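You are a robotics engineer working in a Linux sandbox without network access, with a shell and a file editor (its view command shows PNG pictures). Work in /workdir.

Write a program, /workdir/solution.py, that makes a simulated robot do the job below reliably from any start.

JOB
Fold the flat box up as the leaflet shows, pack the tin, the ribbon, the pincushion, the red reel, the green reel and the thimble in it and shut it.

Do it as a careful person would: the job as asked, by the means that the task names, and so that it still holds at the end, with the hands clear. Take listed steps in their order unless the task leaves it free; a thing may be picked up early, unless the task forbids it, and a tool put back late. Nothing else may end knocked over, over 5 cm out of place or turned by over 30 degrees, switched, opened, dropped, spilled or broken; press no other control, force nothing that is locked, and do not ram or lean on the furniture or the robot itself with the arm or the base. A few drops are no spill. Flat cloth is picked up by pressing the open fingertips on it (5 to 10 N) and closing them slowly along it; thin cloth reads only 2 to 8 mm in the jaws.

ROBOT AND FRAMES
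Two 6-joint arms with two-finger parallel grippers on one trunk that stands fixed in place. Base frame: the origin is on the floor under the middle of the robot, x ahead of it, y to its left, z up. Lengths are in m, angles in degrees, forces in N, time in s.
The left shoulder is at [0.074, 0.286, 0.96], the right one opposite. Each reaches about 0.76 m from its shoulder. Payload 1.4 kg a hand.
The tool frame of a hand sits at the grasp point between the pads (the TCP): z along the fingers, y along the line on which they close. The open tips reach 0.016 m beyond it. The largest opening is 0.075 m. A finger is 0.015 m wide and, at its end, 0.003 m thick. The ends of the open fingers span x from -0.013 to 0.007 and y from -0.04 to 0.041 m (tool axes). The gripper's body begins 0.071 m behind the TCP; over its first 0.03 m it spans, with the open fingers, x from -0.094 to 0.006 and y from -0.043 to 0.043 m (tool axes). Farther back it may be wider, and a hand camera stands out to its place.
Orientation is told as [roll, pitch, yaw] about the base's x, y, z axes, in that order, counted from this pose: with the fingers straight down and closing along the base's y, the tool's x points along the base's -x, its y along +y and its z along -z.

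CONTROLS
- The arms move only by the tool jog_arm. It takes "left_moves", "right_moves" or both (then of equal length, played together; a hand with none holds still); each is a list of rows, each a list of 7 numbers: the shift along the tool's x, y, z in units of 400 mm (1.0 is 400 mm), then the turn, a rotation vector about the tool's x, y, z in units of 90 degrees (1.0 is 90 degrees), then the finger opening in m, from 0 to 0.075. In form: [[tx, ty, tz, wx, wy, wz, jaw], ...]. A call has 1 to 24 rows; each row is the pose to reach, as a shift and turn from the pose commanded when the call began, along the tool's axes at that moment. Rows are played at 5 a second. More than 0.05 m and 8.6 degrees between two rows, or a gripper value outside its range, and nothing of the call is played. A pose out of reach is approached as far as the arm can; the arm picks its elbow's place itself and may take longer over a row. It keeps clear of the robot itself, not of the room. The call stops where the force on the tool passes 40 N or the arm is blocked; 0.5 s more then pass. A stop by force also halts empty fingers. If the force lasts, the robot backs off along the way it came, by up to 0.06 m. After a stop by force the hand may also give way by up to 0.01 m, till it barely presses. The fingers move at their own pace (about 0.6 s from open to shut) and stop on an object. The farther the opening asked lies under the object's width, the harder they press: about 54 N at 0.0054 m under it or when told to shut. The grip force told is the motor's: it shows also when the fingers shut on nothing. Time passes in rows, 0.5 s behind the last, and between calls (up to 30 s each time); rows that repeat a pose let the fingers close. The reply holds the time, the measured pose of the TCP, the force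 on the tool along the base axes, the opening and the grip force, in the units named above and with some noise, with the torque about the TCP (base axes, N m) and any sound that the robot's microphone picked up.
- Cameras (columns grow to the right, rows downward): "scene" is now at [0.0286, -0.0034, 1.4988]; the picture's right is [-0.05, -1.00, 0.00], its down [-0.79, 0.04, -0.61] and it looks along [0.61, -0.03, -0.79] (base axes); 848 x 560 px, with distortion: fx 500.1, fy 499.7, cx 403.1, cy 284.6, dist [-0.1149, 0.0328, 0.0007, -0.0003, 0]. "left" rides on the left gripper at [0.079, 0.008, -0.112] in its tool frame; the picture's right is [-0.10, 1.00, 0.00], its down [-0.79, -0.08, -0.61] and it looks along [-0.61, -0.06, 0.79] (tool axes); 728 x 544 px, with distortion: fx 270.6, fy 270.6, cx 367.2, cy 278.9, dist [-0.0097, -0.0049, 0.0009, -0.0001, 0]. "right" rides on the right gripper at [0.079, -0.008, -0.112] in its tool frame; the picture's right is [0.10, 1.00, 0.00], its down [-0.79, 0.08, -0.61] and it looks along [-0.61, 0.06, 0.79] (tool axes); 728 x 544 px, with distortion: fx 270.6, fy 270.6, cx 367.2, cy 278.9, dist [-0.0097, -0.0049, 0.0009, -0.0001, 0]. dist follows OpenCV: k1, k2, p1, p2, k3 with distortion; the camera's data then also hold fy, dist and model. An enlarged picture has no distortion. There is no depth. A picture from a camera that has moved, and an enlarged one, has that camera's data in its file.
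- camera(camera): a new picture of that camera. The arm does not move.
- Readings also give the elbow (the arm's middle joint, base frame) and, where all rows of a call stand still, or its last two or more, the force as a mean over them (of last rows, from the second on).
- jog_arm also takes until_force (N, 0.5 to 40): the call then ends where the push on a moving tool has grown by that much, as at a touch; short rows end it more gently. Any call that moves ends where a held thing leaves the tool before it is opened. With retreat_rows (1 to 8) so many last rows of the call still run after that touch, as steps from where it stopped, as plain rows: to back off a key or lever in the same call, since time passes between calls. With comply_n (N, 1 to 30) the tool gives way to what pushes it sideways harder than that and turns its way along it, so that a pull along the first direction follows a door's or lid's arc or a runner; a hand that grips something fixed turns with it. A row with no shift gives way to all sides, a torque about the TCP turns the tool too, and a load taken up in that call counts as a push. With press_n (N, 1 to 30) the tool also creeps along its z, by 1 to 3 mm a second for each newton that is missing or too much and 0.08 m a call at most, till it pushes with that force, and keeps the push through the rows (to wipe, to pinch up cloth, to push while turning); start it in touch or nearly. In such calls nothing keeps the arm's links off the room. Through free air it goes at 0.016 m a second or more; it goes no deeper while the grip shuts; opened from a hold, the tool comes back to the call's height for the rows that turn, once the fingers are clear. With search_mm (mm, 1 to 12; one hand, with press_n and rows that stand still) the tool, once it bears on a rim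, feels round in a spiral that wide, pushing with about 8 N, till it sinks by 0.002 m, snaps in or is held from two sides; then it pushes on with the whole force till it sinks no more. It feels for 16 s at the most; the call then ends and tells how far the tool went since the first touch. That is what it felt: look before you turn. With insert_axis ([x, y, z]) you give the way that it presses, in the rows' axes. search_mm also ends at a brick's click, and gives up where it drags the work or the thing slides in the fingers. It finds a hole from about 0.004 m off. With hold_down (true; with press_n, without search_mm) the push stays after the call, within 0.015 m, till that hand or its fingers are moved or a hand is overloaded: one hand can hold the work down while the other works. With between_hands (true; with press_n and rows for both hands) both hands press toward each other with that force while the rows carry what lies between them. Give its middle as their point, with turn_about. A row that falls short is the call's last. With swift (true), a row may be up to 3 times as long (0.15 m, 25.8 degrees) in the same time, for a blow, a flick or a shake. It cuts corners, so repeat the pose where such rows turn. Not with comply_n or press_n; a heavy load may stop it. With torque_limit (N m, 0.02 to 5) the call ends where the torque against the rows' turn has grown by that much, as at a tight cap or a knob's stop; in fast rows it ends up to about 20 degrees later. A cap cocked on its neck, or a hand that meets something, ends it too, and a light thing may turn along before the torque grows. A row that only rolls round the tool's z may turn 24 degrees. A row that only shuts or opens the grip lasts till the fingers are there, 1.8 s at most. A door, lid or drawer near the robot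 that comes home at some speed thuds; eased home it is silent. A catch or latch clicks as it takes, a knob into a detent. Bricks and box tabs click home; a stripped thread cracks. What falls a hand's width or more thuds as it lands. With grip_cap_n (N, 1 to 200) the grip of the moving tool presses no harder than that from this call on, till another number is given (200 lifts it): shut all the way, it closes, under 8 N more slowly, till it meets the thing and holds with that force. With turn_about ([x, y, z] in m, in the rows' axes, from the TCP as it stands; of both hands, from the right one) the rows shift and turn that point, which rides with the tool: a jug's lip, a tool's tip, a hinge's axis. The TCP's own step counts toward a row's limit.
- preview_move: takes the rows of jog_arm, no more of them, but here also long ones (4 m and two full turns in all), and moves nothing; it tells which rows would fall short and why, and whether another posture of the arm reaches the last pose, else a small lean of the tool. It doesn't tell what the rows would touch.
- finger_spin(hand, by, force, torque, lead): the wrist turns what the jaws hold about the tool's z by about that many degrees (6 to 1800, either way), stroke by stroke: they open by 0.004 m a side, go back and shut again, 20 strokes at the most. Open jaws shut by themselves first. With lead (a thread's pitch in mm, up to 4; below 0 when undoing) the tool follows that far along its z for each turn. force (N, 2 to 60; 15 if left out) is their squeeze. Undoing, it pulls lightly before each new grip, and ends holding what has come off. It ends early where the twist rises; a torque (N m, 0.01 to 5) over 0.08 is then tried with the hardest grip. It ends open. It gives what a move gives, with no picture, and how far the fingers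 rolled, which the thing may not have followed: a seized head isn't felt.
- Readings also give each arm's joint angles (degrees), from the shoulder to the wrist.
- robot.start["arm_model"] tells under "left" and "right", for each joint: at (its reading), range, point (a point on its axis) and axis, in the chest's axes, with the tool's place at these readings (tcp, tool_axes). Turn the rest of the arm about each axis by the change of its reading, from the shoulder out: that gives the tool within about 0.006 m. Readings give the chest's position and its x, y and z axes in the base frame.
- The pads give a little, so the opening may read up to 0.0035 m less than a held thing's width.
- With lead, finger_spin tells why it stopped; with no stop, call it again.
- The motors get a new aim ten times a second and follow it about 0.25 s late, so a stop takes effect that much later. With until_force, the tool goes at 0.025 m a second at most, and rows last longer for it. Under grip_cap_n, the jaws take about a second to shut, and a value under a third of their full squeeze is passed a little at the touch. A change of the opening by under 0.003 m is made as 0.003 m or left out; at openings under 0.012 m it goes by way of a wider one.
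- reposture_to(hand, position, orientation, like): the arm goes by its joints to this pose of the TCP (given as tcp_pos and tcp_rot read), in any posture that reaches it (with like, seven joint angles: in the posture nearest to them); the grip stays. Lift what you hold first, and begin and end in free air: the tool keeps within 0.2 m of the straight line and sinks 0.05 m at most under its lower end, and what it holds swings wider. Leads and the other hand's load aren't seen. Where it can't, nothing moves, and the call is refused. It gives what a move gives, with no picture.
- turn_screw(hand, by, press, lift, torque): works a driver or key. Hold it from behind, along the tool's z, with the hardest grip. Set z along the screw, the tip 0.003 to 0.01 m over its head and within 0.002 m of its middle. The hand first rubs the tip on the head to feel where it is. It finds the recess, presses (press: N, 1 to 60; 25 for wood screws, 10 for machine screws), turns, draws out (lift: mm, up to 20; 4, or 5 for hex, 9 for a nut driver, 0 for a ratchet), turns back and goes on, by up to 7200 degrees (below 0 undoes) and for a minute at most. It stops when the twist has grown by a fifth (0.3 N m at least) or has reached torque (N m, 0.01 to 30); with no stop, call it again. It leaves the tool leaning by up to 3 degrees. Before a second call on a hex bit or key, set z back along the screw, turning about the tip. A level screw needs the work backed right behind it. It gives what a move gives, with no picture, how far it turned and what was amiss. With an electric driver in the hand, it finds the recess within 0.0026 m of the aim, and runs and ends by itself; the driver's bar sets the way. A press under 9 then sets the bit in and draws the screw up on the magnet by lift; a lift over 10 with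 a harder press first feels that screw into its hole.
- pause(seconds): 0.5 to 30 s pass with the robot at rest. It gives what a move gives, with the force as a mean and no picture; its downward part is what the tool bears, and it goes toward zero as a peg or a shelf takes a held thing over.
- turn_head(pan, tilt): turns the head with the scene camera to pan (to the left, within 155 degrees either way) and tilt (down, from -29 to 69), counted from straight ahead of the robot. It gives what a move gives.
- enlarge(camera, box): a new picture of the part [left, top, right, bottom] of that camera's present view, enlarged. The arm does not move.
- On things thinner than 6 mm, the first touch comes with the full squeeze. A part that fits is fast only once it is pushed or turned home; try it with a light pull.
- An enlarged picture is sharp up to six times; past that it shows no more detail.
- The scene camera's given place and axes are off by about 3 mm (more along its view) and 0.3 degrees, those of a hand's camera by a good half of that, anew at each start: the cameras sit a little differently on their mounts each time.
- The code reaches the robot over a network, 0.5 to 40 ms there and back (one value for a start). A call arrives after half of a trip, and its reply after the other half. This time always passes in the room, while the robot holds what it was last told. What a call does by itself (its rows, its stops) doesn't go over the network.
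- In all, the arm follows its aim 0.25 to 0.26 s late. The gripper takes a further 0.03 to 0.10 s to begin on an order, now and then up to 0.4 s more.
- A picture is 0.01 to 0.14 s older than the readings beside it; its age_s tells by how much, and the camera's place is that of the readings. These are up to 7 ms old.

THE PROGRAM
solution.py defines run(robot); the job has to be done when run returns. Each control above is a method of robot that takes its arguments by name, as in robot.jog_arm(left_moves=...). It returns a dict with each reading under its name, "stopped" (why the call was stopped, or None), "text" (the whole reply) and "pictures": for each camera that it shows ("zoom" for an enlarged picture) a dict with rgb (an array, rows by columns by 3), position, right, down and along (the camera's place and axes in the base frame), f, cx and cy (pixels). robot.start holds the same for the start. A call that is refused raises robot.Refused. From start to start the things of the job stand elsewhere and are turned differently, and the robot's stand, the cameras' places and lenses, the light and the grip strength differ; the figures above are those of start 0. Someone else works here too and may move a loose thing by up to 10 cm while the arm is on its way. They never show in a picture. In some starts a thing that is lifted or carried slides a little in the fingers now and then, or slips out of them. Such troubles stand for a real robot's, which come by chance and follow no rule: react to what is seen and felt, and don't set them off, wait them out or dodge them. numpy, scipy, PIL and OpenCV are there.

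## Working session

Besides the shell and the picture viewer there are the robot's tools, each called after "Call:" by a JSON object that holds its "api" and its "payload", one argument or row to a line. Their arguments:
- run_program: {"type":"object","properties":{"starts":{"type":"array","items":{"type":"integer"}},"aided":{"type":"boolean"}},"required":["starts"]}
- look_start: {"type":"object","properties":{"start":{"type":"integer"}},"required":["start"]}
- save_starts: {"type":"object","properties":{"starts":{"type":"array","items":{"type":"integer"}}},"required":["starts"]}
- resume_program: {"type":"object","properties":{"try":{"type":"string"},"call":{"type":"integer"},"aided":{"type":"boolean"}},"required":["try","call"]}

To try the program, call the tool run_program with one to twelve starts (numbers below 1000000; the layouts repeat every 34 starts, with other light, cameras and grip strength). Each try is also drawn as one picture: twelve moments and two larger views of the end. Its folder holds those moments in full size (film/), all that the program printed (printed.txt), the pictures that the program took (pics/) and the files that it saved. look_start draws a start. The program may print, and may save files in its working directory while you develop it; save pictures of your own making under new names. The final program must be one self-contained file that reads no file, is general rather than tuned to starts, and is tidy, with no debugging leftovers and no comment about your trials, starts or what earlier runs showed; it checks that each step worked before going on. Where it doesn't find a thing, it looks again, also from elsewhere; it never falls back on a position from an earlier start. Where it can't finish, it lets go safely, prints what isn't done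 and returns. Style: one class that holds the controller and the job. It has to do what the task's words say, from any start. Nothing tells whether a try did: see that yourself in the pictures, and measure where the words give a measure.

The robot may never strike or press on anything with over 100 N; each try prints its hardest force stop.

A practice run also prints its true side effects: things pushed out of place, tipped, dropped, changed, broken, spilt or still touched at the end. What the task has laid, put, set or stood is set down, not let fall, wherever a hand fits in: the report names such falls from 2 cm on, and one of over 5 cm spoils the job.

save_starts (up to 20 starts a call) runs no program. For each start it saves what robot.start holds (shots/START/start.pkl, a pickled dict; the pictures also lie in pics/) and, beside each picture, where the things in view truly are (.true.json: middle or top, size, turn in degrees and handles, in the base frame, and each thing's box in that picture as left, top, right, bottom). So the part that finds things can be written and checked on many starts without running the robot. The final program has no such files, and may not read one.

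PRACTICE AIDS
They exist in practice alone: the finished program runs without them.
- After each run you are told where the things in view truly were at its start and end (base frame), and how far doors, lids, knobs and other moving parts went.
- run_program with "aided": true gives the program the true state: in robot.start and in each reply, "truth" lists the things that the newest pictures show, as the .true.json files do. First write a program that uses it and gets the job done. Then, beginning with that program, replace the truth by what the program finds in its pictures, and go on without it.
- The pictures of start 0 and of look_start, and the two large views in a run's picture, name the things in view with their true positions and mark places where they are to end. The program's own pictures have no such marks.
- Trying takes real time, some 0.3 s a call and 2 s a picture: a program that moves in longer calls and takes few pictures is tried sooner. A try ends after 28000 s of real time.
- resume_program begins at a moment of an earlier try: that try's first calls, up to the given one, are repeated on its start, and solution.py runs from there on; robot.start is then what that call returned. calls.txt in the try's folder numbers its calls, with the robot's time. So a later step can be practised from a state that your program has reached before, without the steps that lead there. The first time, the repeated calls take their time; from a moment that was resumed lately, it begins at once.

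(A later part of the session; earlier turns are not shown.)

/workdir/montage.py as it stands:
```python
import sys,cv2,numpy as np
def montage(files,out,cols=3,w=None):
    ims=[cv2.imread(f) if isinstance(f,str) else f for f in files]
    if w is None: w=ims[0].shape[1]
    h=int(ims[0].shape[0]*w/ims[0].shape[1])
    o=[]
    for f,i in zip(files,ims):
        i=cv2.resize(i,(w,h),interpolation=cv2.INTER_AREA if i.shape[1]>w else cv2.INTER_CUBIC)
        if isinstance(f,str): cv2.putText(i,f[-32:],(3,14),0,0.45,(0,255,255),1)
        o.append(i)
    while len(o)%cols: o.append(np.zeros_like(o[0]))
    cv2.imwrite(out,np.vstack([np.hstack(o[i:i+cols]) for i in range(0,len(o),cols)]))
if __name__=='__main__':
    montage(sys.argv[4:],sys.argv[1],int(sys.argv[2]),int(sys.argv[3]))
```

```bash
cd /workdir && cat p2_arm.py
```

```text
class BoxPacker:
    """Controller, vision and job. Paths are given in the frame self.box: its origin is on the table
    under the middle of the box's base, x runs along the front wall and y toward the lid."""

    def __init__(self, robot):
        self.robot = robot
        self.state = dict(robot.start)
        self.box = shift(z=740)
        self.chain, self.offset = {}, {}
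        self.goal, self.sent, self.jaw = {}, {}, {}
        self.load, self.bias, self.lead, self.strain = {}, {}, {}, {}
        chest = pose(np.multiply(self.state['chest position'], 1000), np.transpose(self.state['chest axes']))
        for hand in HANDS:
            model = robot.start['arm_model'][hand]
            axes = np.array(model['axis'])[MOVING] @ chest[:3, :3].T
            end = Rotation.from_matrix(np.transpose(model['tool_axes'])).as_matrix()
            self.chain[hand] = dict(
                zero=np.radians(model['at'])[MOVING], limits=np.radians(model['range'])[MOVING].T,
                points=apply(chest, np.array(model['point'])[MOVING] * 1000),
                axes=axes / np.linalg.norm(axes, axis=1)[:, None],
                tip=chest @ pose(np.multiply(model['tcp'], 1000), end) @ TIP)
            self.offset[hand] = np.zeros(6)
            self.jaw[hand] = self.width(hand)

    # ---------------------------------------------------------------- readings and kinematics

    def call(self, name, **arguments):
        reply = getattr(self.robot, name)(**arguments)
        self.state.update(reply)
        return reply

    def width(self, hand):
        return self.state[hand + '_grip_width'] * 1000

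    def forward(self, hand, joints):
        """The fingertip pose and its Jacobian at these joint angles."""
        chain, frame, points, axes = self.chain[hand], np.eye(4), [], []
        for point, axis, angle in zip(chain['points'], chain['axes'], joints - chain['zero']):
            points.append(apply(frame, point))
            axes.append(frame[:3, :3] @ axis)
            step = rotation(axis * angle)
            frame = frame @ pose(point - step @ point, step)
        frame = frame @ chain['tip']
        return frame, np.vstack([np.cross(axes, frame[:3, 3] - points).T, np.transpose(axes)])

    def solve(self, hand, target, joints, offset=None, firm=200):
        """The readings nearest to joints that put the fingertips at target (base frame), within
        the joints' ranges, and the miss that remains; firm is the mm that a radian counts for."""
        offset = self.offset[hand] if offset is None else offset
        low, high = self.chain[hand]['limits'] + np.radians([[2, 2, 10, 1, 5, 2], [-2, -2, -5, -1, -5, -2]])
        weights = np.array([1, 1, 1, firm, firm, firm])
        joints = np.clip(joints, low, high)
        for _ in range(40):
            frame, jacobian = self.forward(hand, joints + offset)
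            miss = weights * np.r_[target[:3, 3] - frame[:3, 3], rotation_vector(target[:3, :3] @ frame[:3, :3].T)]
            jacobian = jacobian * weights[:, None]
            for _ in range(2):
                step = np.linalg.solve(jacobian.T @ jacobian + 10 * np.eye(6), jacobian.T @ miss)
                jacobian[:, ((joints <= low) & (step < 0)) | ((joints >= high) & (step > 0))] = 0
            if np.abs(step).max() < 2e-5:
                break
            joints = np.clip(joints + step * min(1, 0.4 / np.abs(step).max()), low, high)
        return joints, np.abs(miss).max()

    def posture(self, hand, target, firm=200):
        """As solve, from a plain elbow-up posture whose roll suits the target."""
        chain = self.chain[hand]
        away = target[:3, 3] - 200 * target[:3, 2] - chain['points'][0]
        heading = np.arctan2(away[1], away[0])
        joints = np.r_[heading * np.sign(chain['axes'][0][2]), np.radians([35, 85, 50, 90, 0])]
        camera = self.forward(hand, joints)[0][:3, :3].T @ target[:3, 0]
        joints[5] = -np.arctan2(camera[1], camera[0]) * np.sign(-chain['axes'][5] @ chain['tip'][:3, 2])
        return self.solve(hand, target, joints, firm=firm)

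    def reaches(self, hand, *targets):
        return all(self.posture(hand, self.box @ target)[1] < 0.5 for target in targets)

    def joints(self, hand):
        """The joint readings, sharpened by the finer reading of the tool's pose."""
        axes = Rotation.from_euler('xyz', self.state[hand + '_tcp_rot'], degrees=True).as_matrix() @ DOWN
        read = pose(np.multiply(self.state[hand + '_tcp_pos'], 1000), axes) @ TIP
        joints = np.radians(self.state[hand + '_joint angles'])[MOVING]
        frame, jacobian = self.forward(hand, joints)
        miss = np.r_[read[:3, 3] - frame[:3, 3], rotation_vector(axes @ frame[:3, :3].T)]
        weights = np.array([1, 1, 1, 200, 200, 200])
        jacobian = jacobian * weights[:, None]
        return joints + np.linalg.solve(jacobian.T @ jacobian + 1e3 * np.eye(6), jacobian.T @ (miss * weights))

    def where(self, hand):
        """The measured fingertip pose."""
        return inverse(self.box) @ self.forward(hand, self.joints(hand) + self.offset[hand])[0]

    def aim(self, hand):
        """The fingertip pose last asked for."""
        return inverse(self.box) @ self.forward(hand, self.goal[hand] + self.offset[hand])[0]

    # ---------------------------------------------------------------- motion

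    def restate(self, hand):
        """States the last command anew as an absolute pose, as rows only count from the one before."""
        angles = Rotation.from_matrix(self.sent[hand][:3, :3] @ DOWN).as_euler('xyz', degrees=True)
        self.call('reposture_to', hand=hand, position=(self.sent[hand][:3, 3] / 1000).tolist(),
                  orientation=angles.tolist(), like=self.state[hand + '_joint angles'])

    def relax(self, hand):
        """Makes the command equal to where the arm stands."""
        self.goal[hand] = np.radians(self.state[hand + '_joint angles'])[MOVING]
        self.sent[hand] = self.forward(hand, self.goal[hand])[0] @ inverse(TIP)
        for store in (self.load, self.bias, self.lead, self.strain):
            store[hand] = np.zeros(6)
        self.restate(hand)

    def commands(self, hand, joints, load):
        """The tool pose to send so that the soft joints come to rest at joints while exerting load."""
        strain = self.forward(hand, joints)[1].T @ load / STIFFNESS + self.bias[hand]
        strain *= min(1, MOST_STRAIN / max(np.abs(strain).max(), 1e-9))
        change = 10 * (joints - self.goal[hand]) + strain - self.strain[hand]
        self.lead[hand] = np.clip(self.lead[hand] + np.clip(change, -0.025, 0.025), -FRICTION, FRICTION)
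        self.goal[hand], self.strain[hand], self.load[hand] = joints, strain, load
        low, high = self.chain[hand]['limits'] + np.radians([[0.5, 0.5, 4, 0.3, 1, 0.5], [-0.5, -0.5, -1, -0.3, -1, -0.5]])
        return self.forward(hand, np.clip(joints + strain + self.lead[hand], low, high))[0] @ inverse(TIP)

    def play(self, plans, **options):
        """Plays, for one hand or both, rows of (joints, opening, load in the base frame)."""
        rows = {hand: [] for hand in plans}
        last = {hand: self.sent[hand] for hand in plans}
        for i in range(max(map(len, plans.values()))):
            now = {hand: plan[min(i, len(plan) - 1)] for hand, plan in plans.items()}
            targets = {hand: self.commands(hand, joints, load) for hand, (joints, _, load) in now.items()}
            count = max(stages(last[hand], targets[hand], 48, 8.3) for hand in plans)
            for hand in plans:
                self.jaw[hand] = float(np.clip(now[hand][1], 0, OPEN))
                rows[hand] += [(blend(last[hand], targets[hand], (k + 1) / count), self.jaw[hand]) for k in range(count)]
            last = targets
        for first in range(0, len(rows[hand]), 24):
            moves = {}
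            for hand in plans:
                part = rows[hand][first:first + 24]
                steps = [inverse(self.sent[hand]) @ target for target, _ in part]
                moves[hand + '_moves'] = [
                    np.r_[step[:3, 3] / 400, rotation_vector(step[:3, :3]) / (np.pi / 2), jaw / 1000].tolist()
                    for step, (_, jaw) in zip(steps, part)]
                self.sent[hand] = part[-1][0]
            preview = self.call('preview_move', **moves)['text']
            stopped = preview if 'fall short' in preview else self.call('jog_arm', **moves, **options)['stopped']
            if stopped:
                for hand in plans:
                    self.relax(hand)
                raise Failed(f'the arm was stopped: {stopped}')

    def plan(self, hand, keys, pace=16):
        """Rows along straight lines through the keys."""
        joints, jaw, load = self.goal[hand], self.jaw[hand], self.load[hand]
        start, rows = self.box @ self.aim(hand), []
        for target, next_jaw, next_load, least in keys:
            target = self.box @ target
            next_jaw = jaw if next_jaw is None else next_jaw
            next_load = (next_load.reshape(2, 3) @ self.box[:3, :3].T).ravel()
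            count = max(least, stages(start, target, pace, pace / 4))
            for share in np.linspace(0, 1, count + 1)[1:]:
                joints, miss = self.solve(hand, blend(start, target, share), joints)
                if miss > 8:
                    raise Failed(f'the {hand} hand cannot reach {target[:3, 3].round()}')
                rows.append((joints, jaw + share * (next_jaw - jaw), load + share * (next_load - load)))
            start, jaw, load = target, next_jaw, next_load
        return rows

    def move(self, hand, *keys, pace=16, rest=1, **options):
        rows = self.plan(hand, keys, pace)
        self.play({hand: rows + rows[-1:] * rest}, **options)

    def correct(self, hand, gain=0.8):
        """Adds what the arm lags behind its aim to the commands that follow."""
        most = np.radians([3, 4, 4, 12, 12, 8])
        self.bias[hand] = np.clip(self.bias[hand] + gain * (self.goal[hand] - self.joints(hand)), -most, most)

    def settle(self, hand, tolerance=1.5):
        """Brings the fingertips, in free air, to their aim."""
        for _ in range(3):
            if np.linalg.norm((self.where(hand) - self.aim(hand))[:3, 3]) < tolerance:
                return
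            self.correct(hand, 1)
            self.play({hand: [(self.goal[hand], self.jaw[hand], self.load[hand])] * 3})

    def track(self, hand, keys, stride=3, **options):
        """Moves through the keys against a load that is only roughly known."""
        for first in range(0, len(keys), stride):
            self.move(hand, *keys[first:first + stride], **options)
            self.correct(hand)

    def grip(self, hand, jaw, cap=200):
        """Sets the opening with the hand at rest and tells the width that results."""
        self.play({hand: [(self.goal[hand], jaw, self.load[hand])] * 3}, grip_cap_n=cap)
        return self.width(hand)

    def unload(self, hand):
        """Eases off all force."""
        bias, load = self.bias[hand], self.load[hand]
        if bias.any() or load.any():
            jacobian = self.forward(hand, self.goal[hand])[1]
            self.load[hand] = load + np.linalg.lstsq(jacobian.T, bias * STIFFNESS, rcond=1e-5)[0]
            self.bias[hand] = np.zeros(6)
            self.move(hand, key(self.aim(hand), rows=3), rest=0)

    def travel(self, hand, target, jaw=None, height=110):
        """Goes up to the height, over, and down to the target."""
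        self.unload(hand)
        start, target = self.box @ self.aim(hand), self.box @ target
        final, miss = self.posture(hand, target)
        if miss > 8:
            raise Failed(f'the {hand} hand cannot reach {target[:3, 3].round()}')
        level = max(self.box[2, 3] + height, min(start[2, 3], target[2, 3]))
        columns = []
        for frame, joints in ((start, self.goal[hand]), (target, final)):
            rise = max(0, level - frame[2, 3])
            columns.append([joints])
            for z in np.linspace(0, rise, int(np.ceil(rise / 25)) + 1)[1:]:
                columns[-1].append(self.solve(hand, shift(z=z) @ frame, columns[-1][-1], firm=30)[0])
        first, last = columns[0][-1], columns[1][-1]
        ends = [self.forward(hand, joints + self.offset[hand])[0] for joints in (first, last)]
        count = max(stages(*ends, 36, 360), int(np.degrees(np.abs(last - first).max()) / 6) + 1)
        over = []
        for share in np.linspace(0, 1, count + 1)[1:-1]:
            joints = first + share * (last - first)
            frame = self.forward(hand, joints + self.offset[hand])[0]
            frame[2, 3] = ends[0][2, 3] + share * (ends[1][2, 3] - ends[0][2, 3])
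            over.append(self.solve(hand, frame, joints, firm=30)[0])
        jaw = self.jaw[hand] if jaw is None else jaw
        rows = [(joints, self.jaw[hand], np.zeros(6)) for joints in columns[0]]
        rows += [(joints, jaw, np.zeros(6)) for joints in over + columns[1][:0:-1]]
        if len(columns[1]) > 1:
            self.play({hand: rows + rows[-1:]})
            self.verify(hand)
            rows = []
        self.play({hand: rows + [(final, jaw, np.zeros(6))] * 3})

    def verify(self, hand):
        """Makes sure that a hand in free air is about where it was sent."""
        for _ in range(2):
            if np.linalg.norm((self.where(hand) - self.aim(hand))[:3, 3]) < 16:
                return
            self.restate(hand)
        raise Failed(f'the {hand} hand fell short')

    def park(self, hand, height=110):
        self.travel(hand, inverse(self.box) @ PARK[hand], height=height)
```

```bash
cd /workdir && cat p4_job.py && cat base.py && cat exp.py && cat dev.py && cat mk.py
```

```text
    # ---------------------------------------------------------------- handling card

    def hold(self, hand, x, y, force=16, heading=85, least=35, roll=45, height=110):
        """Presses the card on the table with shut fingers that point toward the heading."""
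        toward = X * cos(heading) + Y * sin(heading)
        for lean in range(least, 56, 5):
            axes = (tool(ZERO, leaning(toward, lean), -toward) @ turn(Z, roll))[:3, :3]
            target = pose((x, y, CARD + bulge(axes, -Z)), axes)
            if self.reaches(hand, shift(*toward * 15) @ target):
                break
        self.travel(hand, shift(z=14) @ target, 0, height)
        self.settle(hand, 3)
        self.move(hand, key(target, rows=3), key(target, force=-Z * force, rows=4))

    def pinch(self, hand, target, jaw=50, thick=CARD):
        """Takes a standing panel by its faces from above."""
        self.travel(hand, target, jaw, 85)
        self.settle(hand, 2.5)
        width = self.grip(hand, 0)
        if not thick - 2.5 < width < thick + 3.5:
            raise Failed(f'the {hand} hand holds {width:.1f} mm instead of the card')

    def lift_edge(self, crease, out, width, push, camera=Y):
        """Raises a panel from the table: one finger presses on its edge and takes it up by friction."""
        def at(angle, inward, down=0, clear=ZERO, rows=1):
            along, normal = swung(out, angle)
            tip = crease + (Z - normal) * CARD / 2 + along * width - Z * ramp(angle, 24, 0, 45, 11, 84, 25)
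            force = normal * ramp(angle, 0, 0, 10, 3.5, 30, 2) - out * inward - Z * down
            return one_finger(tip + clear, out, 7, 50, force, rows=rows, camera=camera)
        self.travel(LEFT, *at(0, 0, clear=8 * out + 12 * Z)[:2])
        self.settle(LEFT)
        pressing = self.load[RIGHT][2] * Z
        self.move(RIGHT, key(self.aim(RIGHT), force=pressing + push / 2 * out, rows=2), rest=0)
        self.move(LEFT, at(0, 0, 5, 5 * out, 4), at(0, 7, 5, rows=4), at(0, 7, 12, rows=3), at(0, push, 12, rows=3))
        self.move(LEFT, at(0, push, rows=5), *[at(angle, push) for angle in np.r_[1:21:1.25, 22:37:2]],
                  *[at(angle, push * (72 - angle) / 36) for angle in range(42, 73, 6)])
        self.move(RIGHT, key(self.aim(RIGHT), force=pressing, rows=2), rest=0)
        self.move(LEFT, at(50, 0, clear=8 * out + 5 * Z, rows=5))

    def overfold(self, crease, out, width, last, hard=0, tilt=25, camera=Y):
        """Pushes a partly raised panel far past upright, so that it springs back to about upright."""
        def at(angle, pushing=True, clear=ZERO):
            along, normal = swung(out, angle)
            depth = ramp(angle, 15, 11, 35, 17, 60, 22, 90, 18, 120, 12) * (Z if angle < 90 else along)
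            tip = crease + (Z - normal) * CARD / 2 + along * width - depth + Z * 7 * sin(tilt)
            force = normal * ramp(angle, 15, 1, 70, 3, 132, 7, last, 7 + hard) - out * ramp(angle, 40, 5, 70, 0)
            return one_finger(tip + clear, out, ramp(angle, 70, 7, 110, 0), ramp(angle, 84, 50, 120, 30),
                              force * pushing, tilt, 1, camera)
        self.travel(LEFT, *at(15, False, 10 * out + 4 * Z)[:2], height=25 if self.aim(LEFT)[2, 3] < 60 else 110)
        self.move(LEFT, at(15, False, 4 * out), at(15, False), *[at(angle) for angle in range(15, 96, 5)])
        self.track(LEFT, [at(angle) for angle in np.linspace(100, last, 12)])
        self.call('pause', seconds=3)
        self.show('over')
        self.unload(LEFT)
        self.move(LEFT, *[at(angle, False) for angle in np.linspace(last, 75, 7)])

    # ---------------------------------------------------------------- the side walls and their ears

    def fold_side(self, sign):
        if sign > 0:
            self.hold(RIGHT, -30, -45, 21, heading=88, least=40, roll=-70)
        else:
            self.hold(RIGHT, 22, -45, 22, heading=92, least=45, roll=50)
        self.lift_edge(np.array([sign * SIDE, -8 * sign, 0]), sign * X, WALL, 11 + sign)
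        self.show('lifted')
        self.overfold(np.array([sign * SIDE, 28, 0]), sign * X, WALL, 149 + sign, hard=5 + sign)

    def fold_ear(self, across, lengthwise, last=158):
        """Takes an ear from above and turns it until it lies almost against its side wall."""
        hinge, axis = np.array([across * SIDE, lengthwise * EAR, 0]), across * lengthwise * Z
        grip = tool(hinge + lengthwise * 45 * Y + 32 * Z, -Z, lengthwise * across * Y)

        def turned(angle, twist=0):
            return key(turn(axis, angle, hinge) @ grip, moment=axis * twist)
        self.pinch(LEFT, shift(x=14 * across) @ turned(4)[0], 70)
        self.show('pinch', 0)
        self.move(LEFT, *[turned(angle, 50 + 1.4 * angle) for angle in np.linspace(8, last - 16, 18)], pace=32)
        self.correct(LEFT)
        self.move(LEFT, *[turned(angle, 50 + 1.4 * angle) for angle in (last - 10, last - 5, last)], rest=12)
        self.show('ear')
        self.unload(LEFT)
        self.move(LEFT, *[turned(angle) for angle in np.linspace(last, 88, 10)], pace=32)
        self.grip(LEFT, 26)
def begin(s):
    s.offset={'left': np.radians([-0.34, 0.15, 0.7, -0.84, 0.55, 3.64]), 'right': np.radians([-2.09, 0.73, 0.8, 2.84, 0.0, 2.44])}
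    for h in HANDS: s.relax(h)
    s.call('turn_head',pan=25,tilt=62)
    s.park(RIGHT)
    s.box=shift(356,97,740)@turn(Z,-3.2)
def drag(s,spot,motion,N=10):
    t=tool((*spot,CARD),-Z,-X)
    s.travel(LEFT,shift(z=10)@t,OPEN)
    s.move(LEFT,key(t,rows=3),key(t,force=-N*Z,rows=3))
    s.track(LEFT,[key(turn(Z,motion[2]*f,np.array([*spot,0])+np.array([*motion[:2],0])*f)@shift(motion[0]*f,motion[1]*f)@t,force=-N*Z) for f in np.linspace(0,1,13)[1:]],4)
    s.show('dragged',0);s.unload(LEFT);s.move(LEFT,key(shift(z=80)@s.aim(LEFT)));s.locate(str(motion))
def drags(s):
    drag(s,(0,0),(30,100,0))
    drag(s,(0,0),(0,0,40))
    drag(s,(0,180),(0,0,-40))
    drag(s,(0,0),(0,60,-20))
    for i in range(2):
        m=inverse(s.box)@shift(390,200,740);drag(s,(0,0),(m[0,3],m[1,3],np.degrees(np.arctan2(m[1,0],m[0,0]))))
def up(s,tag='up'):
    s.unload(LEFT);s.travel(LEFT,tool((0,190,130),-Z,Y));s.locate(tag)
def ears(s,b):
    if b>0: s.hold(RIGHT,10,-165,13,heading=75,least=51,roll=85,height=30)
    for a in(-1,1): s.fold_ear(a,b)
    up(s)
def fin(s): s.park(RIGHT);s.park(LEFT);s.zoom()
STEPS=[('begin',begin),('drags',drags),
('far',lambda s:(s.fold_side(1),up(s))),
('near',lambda s:(s.fold_side(-1),up(s))),
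('ears',lambda s:ears(s,1)),
('ears2',lambda s:ears(s,-1)),
('fin',fin)]
S={'far side':90,'near side':90}
FOLDS={'near':{'far side':90},'ears':S,'ears2':S}


import pickle, base64, time
np.set_printoptions(precision=1, suppress=True, linewidth=200)
TRACE=[];SEEN=set()
class Dev(BoxPacker):
    def __init__(s, robot):
        s.log=[];s.ckpt={};s.count=0;s.truth={}
        if SAVED:
            s.__dict__.update(pickle.loads(base64.b64decode(SAVED)));s.robot=robot;s.state.update(robot.start)
        else:
            BoxPacker.__init__(s, robot)
    def call(s, name, **k):
        r=BoxPacker.call(s, name, **k);s.count+=1
        x=[l for l in r['text'].split('\n') if l and not l.startswith(('clock','left','right','chest','head','stops so far','stopped'))]
        if x and name=='jog_arm': print('   note',' '.join(x)[:150])
        if name in('jog_arm','pause') and 'left' in s.goal and 'right' in s.goal:
            TRACE.append('%d %s '%(s.count,name[0])+' '.join(s.hand(h)+' q'+str(np.degrees(s.joints(h)).round().astype(int)).replace('  ',' ') for h in HANDS if h+'_moves' in k)+(' STOP' if r['stopped'] else ''))
        if r.get('pictures') and name in('camera','enlarge'):
            s.truth={t['name'].replace('flat box ',''):t for t in r.get('truth') or []}
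            s.log.append(dict(pic=list(r['pictures'].values())[0],cam=k['camera'],truth=r.get('truth'),count=s.count,box=s.box.copy(),joints={h:s.joints(h) for h in HANDS},state={a:b for a,b in s.state.items() if a not in('pictures','truth','text','arm_model')}))
        return r
    def restate(s,h):
        if 'left' in s.goal and 'right' in s.goal: print('   restate',s.hand(h))
        BoxPacker.restate(s,h)
    def mark(s, name):
        d={k:v for k,v in s.__dict__.items() if k not in('robot','log','ckpt')};d['state']={a:b for a,b in s.state.items() if a not in('pictures','truth','text')}
        s.ckpt[name]=(s.count,pickle.dumps(d));print('#',name,s.count,'t%.0f'%s.state['clock'])
    def parts(s):
        o=' '.join('%s=%.0f'%(''.join(w[0] for w in n.split()),t['now']) for n,t in s.truth.items() if 'now' in t and abs(t['now'])>1.5)
        t=s.truth.get('flat box')
        if t:
            c=apply(inverse(s.box),np.multiply(t['centre'],1000));o+=' box(%.0f,%.0f,%.0f y%.0f t%.0f)'%(*c,t['yaw']-np.degrees(np.arctan2(s.box[1,0],s.box[0,0])),t['tilt'])
        return o
    def hand(s,h):
        return '%s(%.0f,%.0f,%.1f) e(%.0f,%.0f,%.0f) w%.1f f(%.0f,%.0f,%.0f)'%(h[0],*s.where(h)[:3,3],*(s.where(h)-s.aim(h))[:3,3],s.width(h),*s.state[h+'_contact_force'])
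    def show(s, tag, cam=LEFT, hands=(LEFT,)):
        if cam: s.call('camera',camera=cam)
        print('  ',tag,*[s.hand(h) for h in hands],s.parts() if cam else '')
    def zoom(s, tag='', at=(0,0,30), size=170):
        if not hasattr(s,'sc'): s.sc={k:v for k,v in s.call('camera',camera='scene')['pictures']['scene'].items() if k!='rgb'}
        p=s.sc;d=np.array([p['right'],p['down'],p['along']])@(apply(s.box,at)-np.multiply(p['position'],1000));u=d[:2]/d[2]*p['f']+[p['cx'],p['cy']];r=size*p['f']/d[2]
        s.call('enlarge',camera='scene',box=np.clip([u[0]-r,u[1]-r*.66,u[0]+r,u[1]+r*.66],0,[848,560,848,560]).tolist());print('  ',tag,s.parts())
    def locate(s, tag='locate', cam=LEFT):
        s.call('camera',camera=cam)
        if 'flat box' not in s.truth: s.call('camera',camera='scene')
        print('  ',tag,s.parts());t=s.truth.get('flat box')
        if t: s.box=shift(t['centre'][0]*1000,t['centre'][1]*1000,740)@turn(Z,t['yaw'])
def run(robot):
    d=Dev(robot)
    try:
        go=START is None
        for name,step in STEPS:
            go=go or name==START
            if go:
                d.mark(name)
                if name==STOP: break
                step(d)
        else: d.mark('end')
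    except Failed as e: print('FAILED',str(e)[:170]);[print(t) for t in TRACE[-2:]]
    finally:
        pickle.dump(TRACE,open('trace.pkl','wb'));pickle.dump(d.log,open('log.pkl','wb'));pickle.dump(d.ckpt,open('ckpt.pkl','wb'))
# mk.py [run step] [stop=name]: builds solution.py; with run+step it embeds that checkpoint and prints the call to resume from
import sys,glob,pickle,base64
a=[x for x in sys.argv[1:] if '=' not in x];o=dict(x.split('=') for x in sys.argv[1:] if '=' in x);saved=start=None
if a:
    d=sorted(glob.glob('runs/*'))[-1] if a[0]=='-' else glob.glob(f'runs/{int(a[0]):03d}_*')[0]
    n,b=pickle.load(open(d+'/ckpt.pkl','rb'))[a[1]];saved=base64.b64encode(b).decode();start=a[2] if len(a)>2 else a[1];print('resume',d[5:],n)
src=''.join(open(f).read() for f in('p1_head.py','p2_arm.py','p3_see.py','p4_job.py','dev.py','base.py',o.get('exp','exp')+'.py'))
open('solution.py','w').write(src+f'\nSAVED={saved!r}\nSTART={start!r}\nSTOP={o.get("stop")!r}\n')
```

```bash
cd /workdir && cat dry.py && cat k1.py && cat v.py && cat tr.py && cat pp.sh && ls runs | tail -5 && ls runs/041_start19 && ls old
```

```text
# kinematic mock: dry.py [x,y,yaw] [-v]; reports limits, hand-hand and plate clearances per step
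import pickle,sys,numpy as np,base64
G={};exec(open('solution.py').read(),G);globals().update({k:G[k] for k in('pose','rotation','rotation_vector','Rotation','inverse','apply','TIP','DOWN','HANDS','shift','turn','Z')})
ROWS=[int(a[1:]) for a in sys.argv if a[0]=='@'];np.set_printoptions(legacy='1.25')
BOX=[np.array(a.split(','),float) for a in sys.argv[1:] if ',' in a]
def links(K,h,q):
    c=K.chain[h];T=np.eye(4);P=[];A=[]
    for p,a,d in zip(c['points'],c['axes'],q-c['zero']):
        P.append(apply(T,p));A.append(T[:3,:3]@a);R=rotation(a*d);T=T@pose(p-R@p,R)
    return T@c['tip']@inverse(TIP),P,A
def spheres(K,h,q,jaw):
    T,P,A=links(K,h,q);L=[]
    for s in(-1,1):
        L+=[(-3,s*(jaw/2+2),8,6),(-8,s*(jaw/2+4),-8,10),(-8,s*(jaw/2+7),-30,13),(-32,s*(jaw/2+7),-32,13)]+[(x,s*(jaw/2+12),-58,14) for x in(-8,-30,-52,-74)]
    L+=[(x,y,-84,16) for x in(-10,-44,-78) for y in(-29,0,29)]+[(-44,0,z,31) for z in(-105,-130,-155)]+[(90,0,-122,18),(55,0,-127,8),(20,0,-127,8)]
    L=np.array(L);C2=[P[4],P[4]-A[4]*40,P[3]]+[P[3]+(P[2]-P[3])*f for f in(.2,.4,.6,.8,1)]
    return np.vstack([apply(T,L[:,:3]),C2]),np.r_[L[:,3],[32,34]+[36]*6]
class Mock:
    class Refused(Exception):pass
    def __init__(s,n):
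        s.start=pickle.load(open(f'shots/{n}/start.pkl','rb'));s.K=G['BoxPacker'](s);s.pics=s.start['pictures']
        if G['SAVED']: d=pickle.loads(base64.b64decode(G['SAVED']));s.start=d['state'];s.K.chain=d['chain'];s.K.state=dict(s.start)
        s.st=dict(s.start);s.q={h:s.K.joints(h) for h in HANDS};s.T={h:links(s.K,h,s.q[h])[0] for h in HANDS};s.jaw={h:75 for h in HANDS};s.reset();s.card=None
    def reset(s): s.m=dict(cmd=(999,0),slip=(999,0),cplate=(999,0),hands=(999,0),plate=(999,0),low=(999,0),far=(0,0),card=(999,0))
    def sense(s,h):
        q=s.dev.goal[h];T=links(s.K,h,q)[0];s.st[h+'_tcp_pos']=(T[:3,3]/1000).tolist();s.st[h+'_tcp_rot']=Rotation.from_matrix(T[:3,:3]@DOWN).as_euler('xyz',degrees=True).tolist();s.st[h+'_joint angles']=np.insert(np.degrees(q),2,0).tolist()
    def row(s,plans):
        import copy;d=s.dev;keep={k:copy.deepcopy(getattr(d,k)) for k in('lead','goal','strain','load')};s.rows(plans);d.__dict__.update(keep)
    def rows(s,plans):
        for i in range(max(map(len,plans.values()))):
            d=s.dev;C={}
            for h,p in plans.items(): s.q[h],s.jaw[h],ld=p[min(i,len(p)-1)];d.commands(h,s.q[h],ld)
            C={h:d.goal[h]+d.strain[h]+d.lead[h] if h in d.goal else s.q[h] for h in HANDS};n=d.count
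            (a,ra),(b,rb)=[spheres(s.K,h,s.q[h]+s.dev.offset[h],s.jaw[h]) for h in HANDS]
            (a0,_),(b0,_),(a1,_),(b1,_)=[spheres(s.K,h,Q[h],s.jaw[h]) for Q in(s.q,C) for h in HANDS]
            gap=lambda a,b:np.linalg.norm(a[:,None]-b,axis=2)-ra[:,None]-rb
            G3=[gap(a1,b1),gap(a1,b0),gap(a0,b1)];v=[round(g.min()) for g in G3]
            if n+1 in ROWS: print(n+1,i+1,v,[np.unravel_index(g.argmin(),g.shape) for g in G3[:2]])
            s.m['cmd']=min(s.m['cmd'],(v[0],n));s.m['slip']=min(s.m['slip'],(v[1 if 'left' in plans else 2],n))
            s.m['cplate']=min(s.m['cplate'],*[(round((np.hypot(np.maximum(c[:,0]-160,0),np.maximum(np.abs(c[:,2]-885)-10,0))-ra).min()),n) for c in(a1,b1)])
            dd=np.linalg.norm(a[:,None]-b,axis=2)-ra[:,None]-rb
            if round(dd.min())<s.m['hands'][0]: s.worst=(a,ra,b,rb,s.dev.box.copy(),np.unravel_index(dd.argmin(),dd.shape))
            s.m['hands']=min(s.m['hands'],(round((np.linalg.norm(a[:,None]-b,axis=2)-ra[:,None]-rb).min()),n))
            for h,c,r in(('l',a,ra),('r',b,rb)):
                s.m['plate']=min(s.m['plate'],(round((np.hypot(np.maximum(c[:,0]-160,0),np.maximum(np.abs(c[:,2]-885)-10,0))-r).min()),n,h))
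                s.m['low']=min(s.m['low'],(round((c[8:,2]-r[8:])[np.r_[4:8,8:len(r)-8]].min()-740),n,h))
            if s.card is not None:
                for h,c,r in(('l',a,ra),('r',b,rb)):
                    k=np.r_[2:8,10:len(r)] if h==G.get('WATCH',{}).get(s.name,'r') else np.r_[16:len(r)]
                    s.m['card']=min(s.m['card'],(round((np.linalg.norm(c[k,None]-apply(s.dev.box,s.card),axis=2)-r[k,None]).min()),n,h))
            s.m['far']=max(s.m['far'],(round((a[:,0]+ra)[a[:,2]<950].max(initial=0)),n))
    def jog_arm(s,**k):
        for h in HANDS:
            if h+'_moves' in k: s.sense(h);s.st[h+'_grip_width']=s.dev.jaw[h]/1000 or Width()
        return dict(s.st,text='',stopped=None)
    def camera(s,camera): return dict(s.st,text='',pictures={camera:s.pics[camera]})
    def enlarge(s,camera,box): return dict(s.st,text='',pictures={'zoom':s.pics[camera]})
    def __getattr__(s,n): return lambda **k:dict(s.st,text='')
class Width(float):
    def __new__(c,v=.003): return float.__new__(c,v)
    def __mul__(s,o): return Width(float(s)*o)
    def __lt__(s,o): return True
    def __gt__(s,o): return True
import cv2
exec(open('model0.py').read().split('def project')[0]);PICS=[]
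def draw(name,a,ra,b,rb,B,ij):
    im=np.full((520,330,3),255,np.uint8);k=.6;c=B[:3,3]
    top=lambda p:(int(165-(p[1]-c[1])*k),int(150-(p[0]-c[0])*k));side=lambda p:(int(165-(p[1]-c[1])*k),int(515-(p[2]-740)*k))
    cv2.polylines(im,[np.array([top(p) for p in apply(B,np.c_[OUT*1000,0*OUT[:,0]])])],True,(0,150,0));cv2.line(im,top([160,900]),top([160,-900]),(0,0,0))
    for f in(top,side):
        for P,R,col,i in((a,ra,(200,0,0),ij[0]),(b,rb,(0,0,200),ij[1])):
            for j,(p,r) in enumerate(zip(P,R)): cv2.circle(im,f(p),int(r*k),col,2 if j==i else 1)
    cv2.putText(im,name,(3,15),0,.6,(0,0,0));return im
M=Mock(19);D=G['Dev'];play,mark,init=D.play,D.mark,D.__init__
def init2(s,r): init(s,r);M.dev=s
def play2(s,plans,**k): M.row(plans);play(s,plans,**k)
def mark2(s,name):
    if M.m['hands'][0]<999: print('  %-8s'%M.name,*['%s %s'%(k,'/'.join(map(str,v))) for k,v in M.m.items() if v[0]<999 and k!='plate'],'!!' if M.m['hands'][0]<15 or M.m['cmd'][0]<22 or M.m['cplate'][0]<30 else '')
    if M.m['hands'][0]<60: PICS.append(draw(M.name,*M.worst))
    M.reset();M.name=name
    if name in G.get('FOLDS',{}):
        F=G['folded'](G['FOLDS'][name]);C=[]
        for n,(_,_,_,o) in G['PANELS'].items():
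            o=np.c_[o,np.full(len(o),1.5)];e=np.vstack([np.linspace(a,b,int(np.linalg.norm(a-b)/8)+2) for a,b in zip(o,np.roll(o,1,0))]);C.append(apply(F[n],e))
        C=np.vstack(C);M.card=C[C[:,2]>8]
    if BOX and name not in('begin',):
        b=BOX[min(len(BOX)-1,getattr(s,'phase',0))];s.box=shift(*b[:2],740)@turn(Z,b[2])
D.play,D.mark,D.__init__=play2,mark2,init2
G['print']=print if '-v' in sys.argv else lambda *a,**k:print(*a,'in',M.name,M.dev.count) if a[0]=='FAILED' else None
G['pickle']=type('P',(),dict(dump=staticmethod(lambda *a:None),loads=staticmethod(pickle.loads),dumps=staticmethod(lambda *a:b'')));G['open']=lambda *a:None
G['run'](M)
if PICS: cv2.imwrite('tmp/m1.png',np.hstack(PICS[:6]))
import pickle,numpy as np,itertools
np.set_printoptions(legacy='1.25',precision=1,suppress=True,linewidth=200)
exec(''.join(open(f).read() for f in('p1_head.py','p2_arm.py','p3_see.py','p4_job.py')))
class Rb: start=pickle.load(open('shots/19/start.pkl','rb'))
K=BoxPacker(Rb);_s=open('dry.py').read();exec(_s[_s.index('def links'):_s.index('class Mock')])
def both(h,k):
    T,jaw,ld,_=k;q,miss=K.posture(h,K.box@T);ld=(ld.reshape(2,3)@K.box[:3,:3].T).ravel()
    c=q+K.forward(h,q)[1].T@ld/STIFFNESS;(a,r),(b,_)=spheres(K,h,q,jaw),spheres(K,h,c,jaw);return a,b,r,miss
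def gap(a,b,r): return (np.linalg.norm(a[:,None]-b,axis=2)-r[:,None]-r).min()
def card(ang,zmin=8):
    F=folded(ang);C=[]
    for n,(_,_,_,o) in PANELS.items():
        o=np.c_[o,np.full(len(o),1.5)];C.append(apply(F[n],np.vstack([np.linspace(a,b,int(np.linalg.norm(a-b)/8)+2) for a,b in zip(o,np.roll(o,1,0))])))
    C=np.vstack(C);return apply(K.box,C[C[:,2]>zmin])
def off(a,r,C): return (np.linalg.norm(a[:,None]-C,axis=2)-r[:,None]).min()
def plate(c,r): return (np.hypot(np.maximum(c[:,0]-160,0),np.maximum(np.abs(c[:,2]-885)-10,0))-r).min()
def holdkey(x,y,lean,roll,heading,F):
    t=X*cos(heading)+Y*sin(heading);ax=(tool(ZERO,leaning(t,lean),-t)@turn(Z,roll))[:3,:3];return key(pose((x,y,CARD+bulge(ax,Z)),ax),0,F)
import sys,glob,cv2,numpy as np
from montage import montage
# v.py run cols width idx... (index into the pictures taken)
d=sorted(glob.glob('runs/*'))[-1] if sys.argv[1]=='-' else glob.glob(f'runs/{int(sys.argv[1]):03d}_*')[0]
F=[f for f in sorted(glob.glob(d+'/pics/*.png')) if '/000_' not in f];print(d,len(F))
I=[int(a) for a in sys.argv[4:]] or range(len(F));O=[]
for i in I:
    im=cv2.imread(F[i]);im=np.clip(255*(im/255.)**.75*1.1,0,255).astype(np.uint8)
    if im.shape[:2]!=(565,848): im=cv2.resize(im[:int(im.shape[1]*565/848)],(848,565))
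    cv2.putText(im,f'{i} '+F[i].split('/')[-1][:-4],(5,25),0,.9,(0,255,255),2);O.append(im)
montage(O,'tmp/m1.png',int(sys.argv[2]),int(sys.argv[3]))
import sys,glob,pickle
d=sorted(glob.glob('runs/*'))[-1];T=pickle.load(open(d+'/trace.pkl','rb'));a,b=int(sys.argv[1]),int(sys.argv[2])
for t in T:
    if a<=int(t.split()[0])<=b: print(t)
d=$(ls -d runs/* | tail -1); head -${1:-60} $d/printed.txt | cut -c1-170
037_start19
038_start19
039_start19
040_start19
041_start19
calls.txt
ckpt.pkl
film
film.png
log.pkl
pics
printed.txt
solution.py
trace.pkl
cal1.py
cal2.py
cal3.py
dry.py
exp.py
fold.py
geo.py
gv.py
kp.py
lib1.py
p4_slit.py
rect.py
s19b.py
tab.py
top.py
```

View /workdir/start0/pics/000_scene.png

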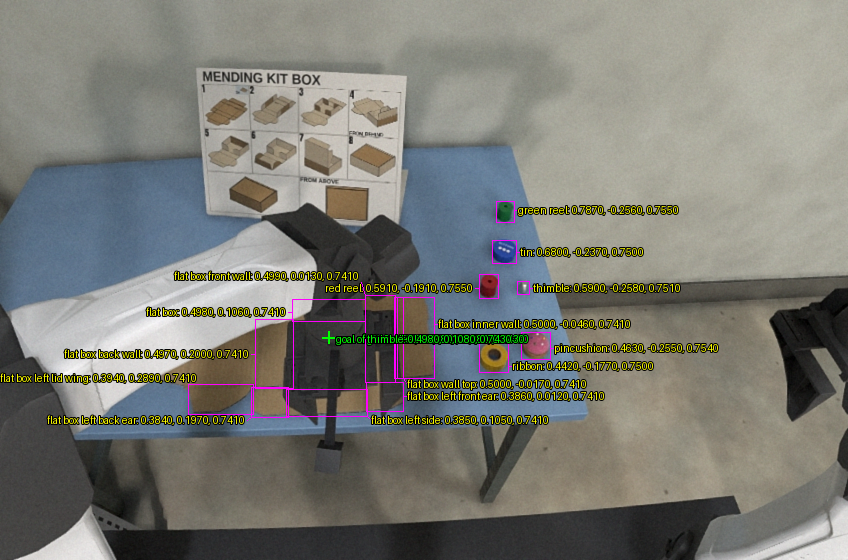

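```bash
cd /workdir && sh pp.sh 40 && python3 v.py 41 2 700 -2 -1
```

```text
# ears 171 t208
   pinch l(-97,109,31.6) e(-0,1,-0) w1.9 f(2,-0,1) 
   ear l(-67,21,33.5) e(2,-1,1) w1.9 f(3,-3,-4) lbe=157 iw=2 ls=89 wt=2 fw=-4 lfe=-36 rfe=-12 box(1,0,5 y-1 t1)
   pinch l(93,108,30.7) e(-4,0,-1) w2.2 f(-2,0,3) 
   ear l(70,21,31.8) e(1,-1,-0) w2.2 f(-4,1,0) rbe=159 rs=91 rfe=-12 lbe=87 box(3,1,2 y-2 t0)
   up rfe=-12 lfe=-36 box(3,1,2 y-2 t0)
# ears2 230 t275
   pinch l(-91,-112,31.9) e(6,-4,-0) w1.9 f(3,-3,0) 
   ear l(-75,-21,34.0) e(-6,0,2) w1.9 f(2,-2,-3) lfe=156 iw=2 ls=92 wt=2 fw=-4 lbe=87 rfe=-12 box(-8,0,6 y2 t0)
   pinch l(84,-111,37.3) e(-14,-3,5) w2.2 f(-6,2,2) 
   ear l(64,-15,38.0) e(-5,7,6) w1.9 f(-6,3,4) rs=88 rfe=159 rbe=90 lfe=87 box(-6,-1,2 y1 t1)
   up rfe=90 lfe=87 box(-6,-1,2 y1 t0)
# fin 281 t330
    lbe=87 rbe=90 ls=91 box(0,0,2 y0 t0)
# end 289 t342
runs/041_start19 9
```

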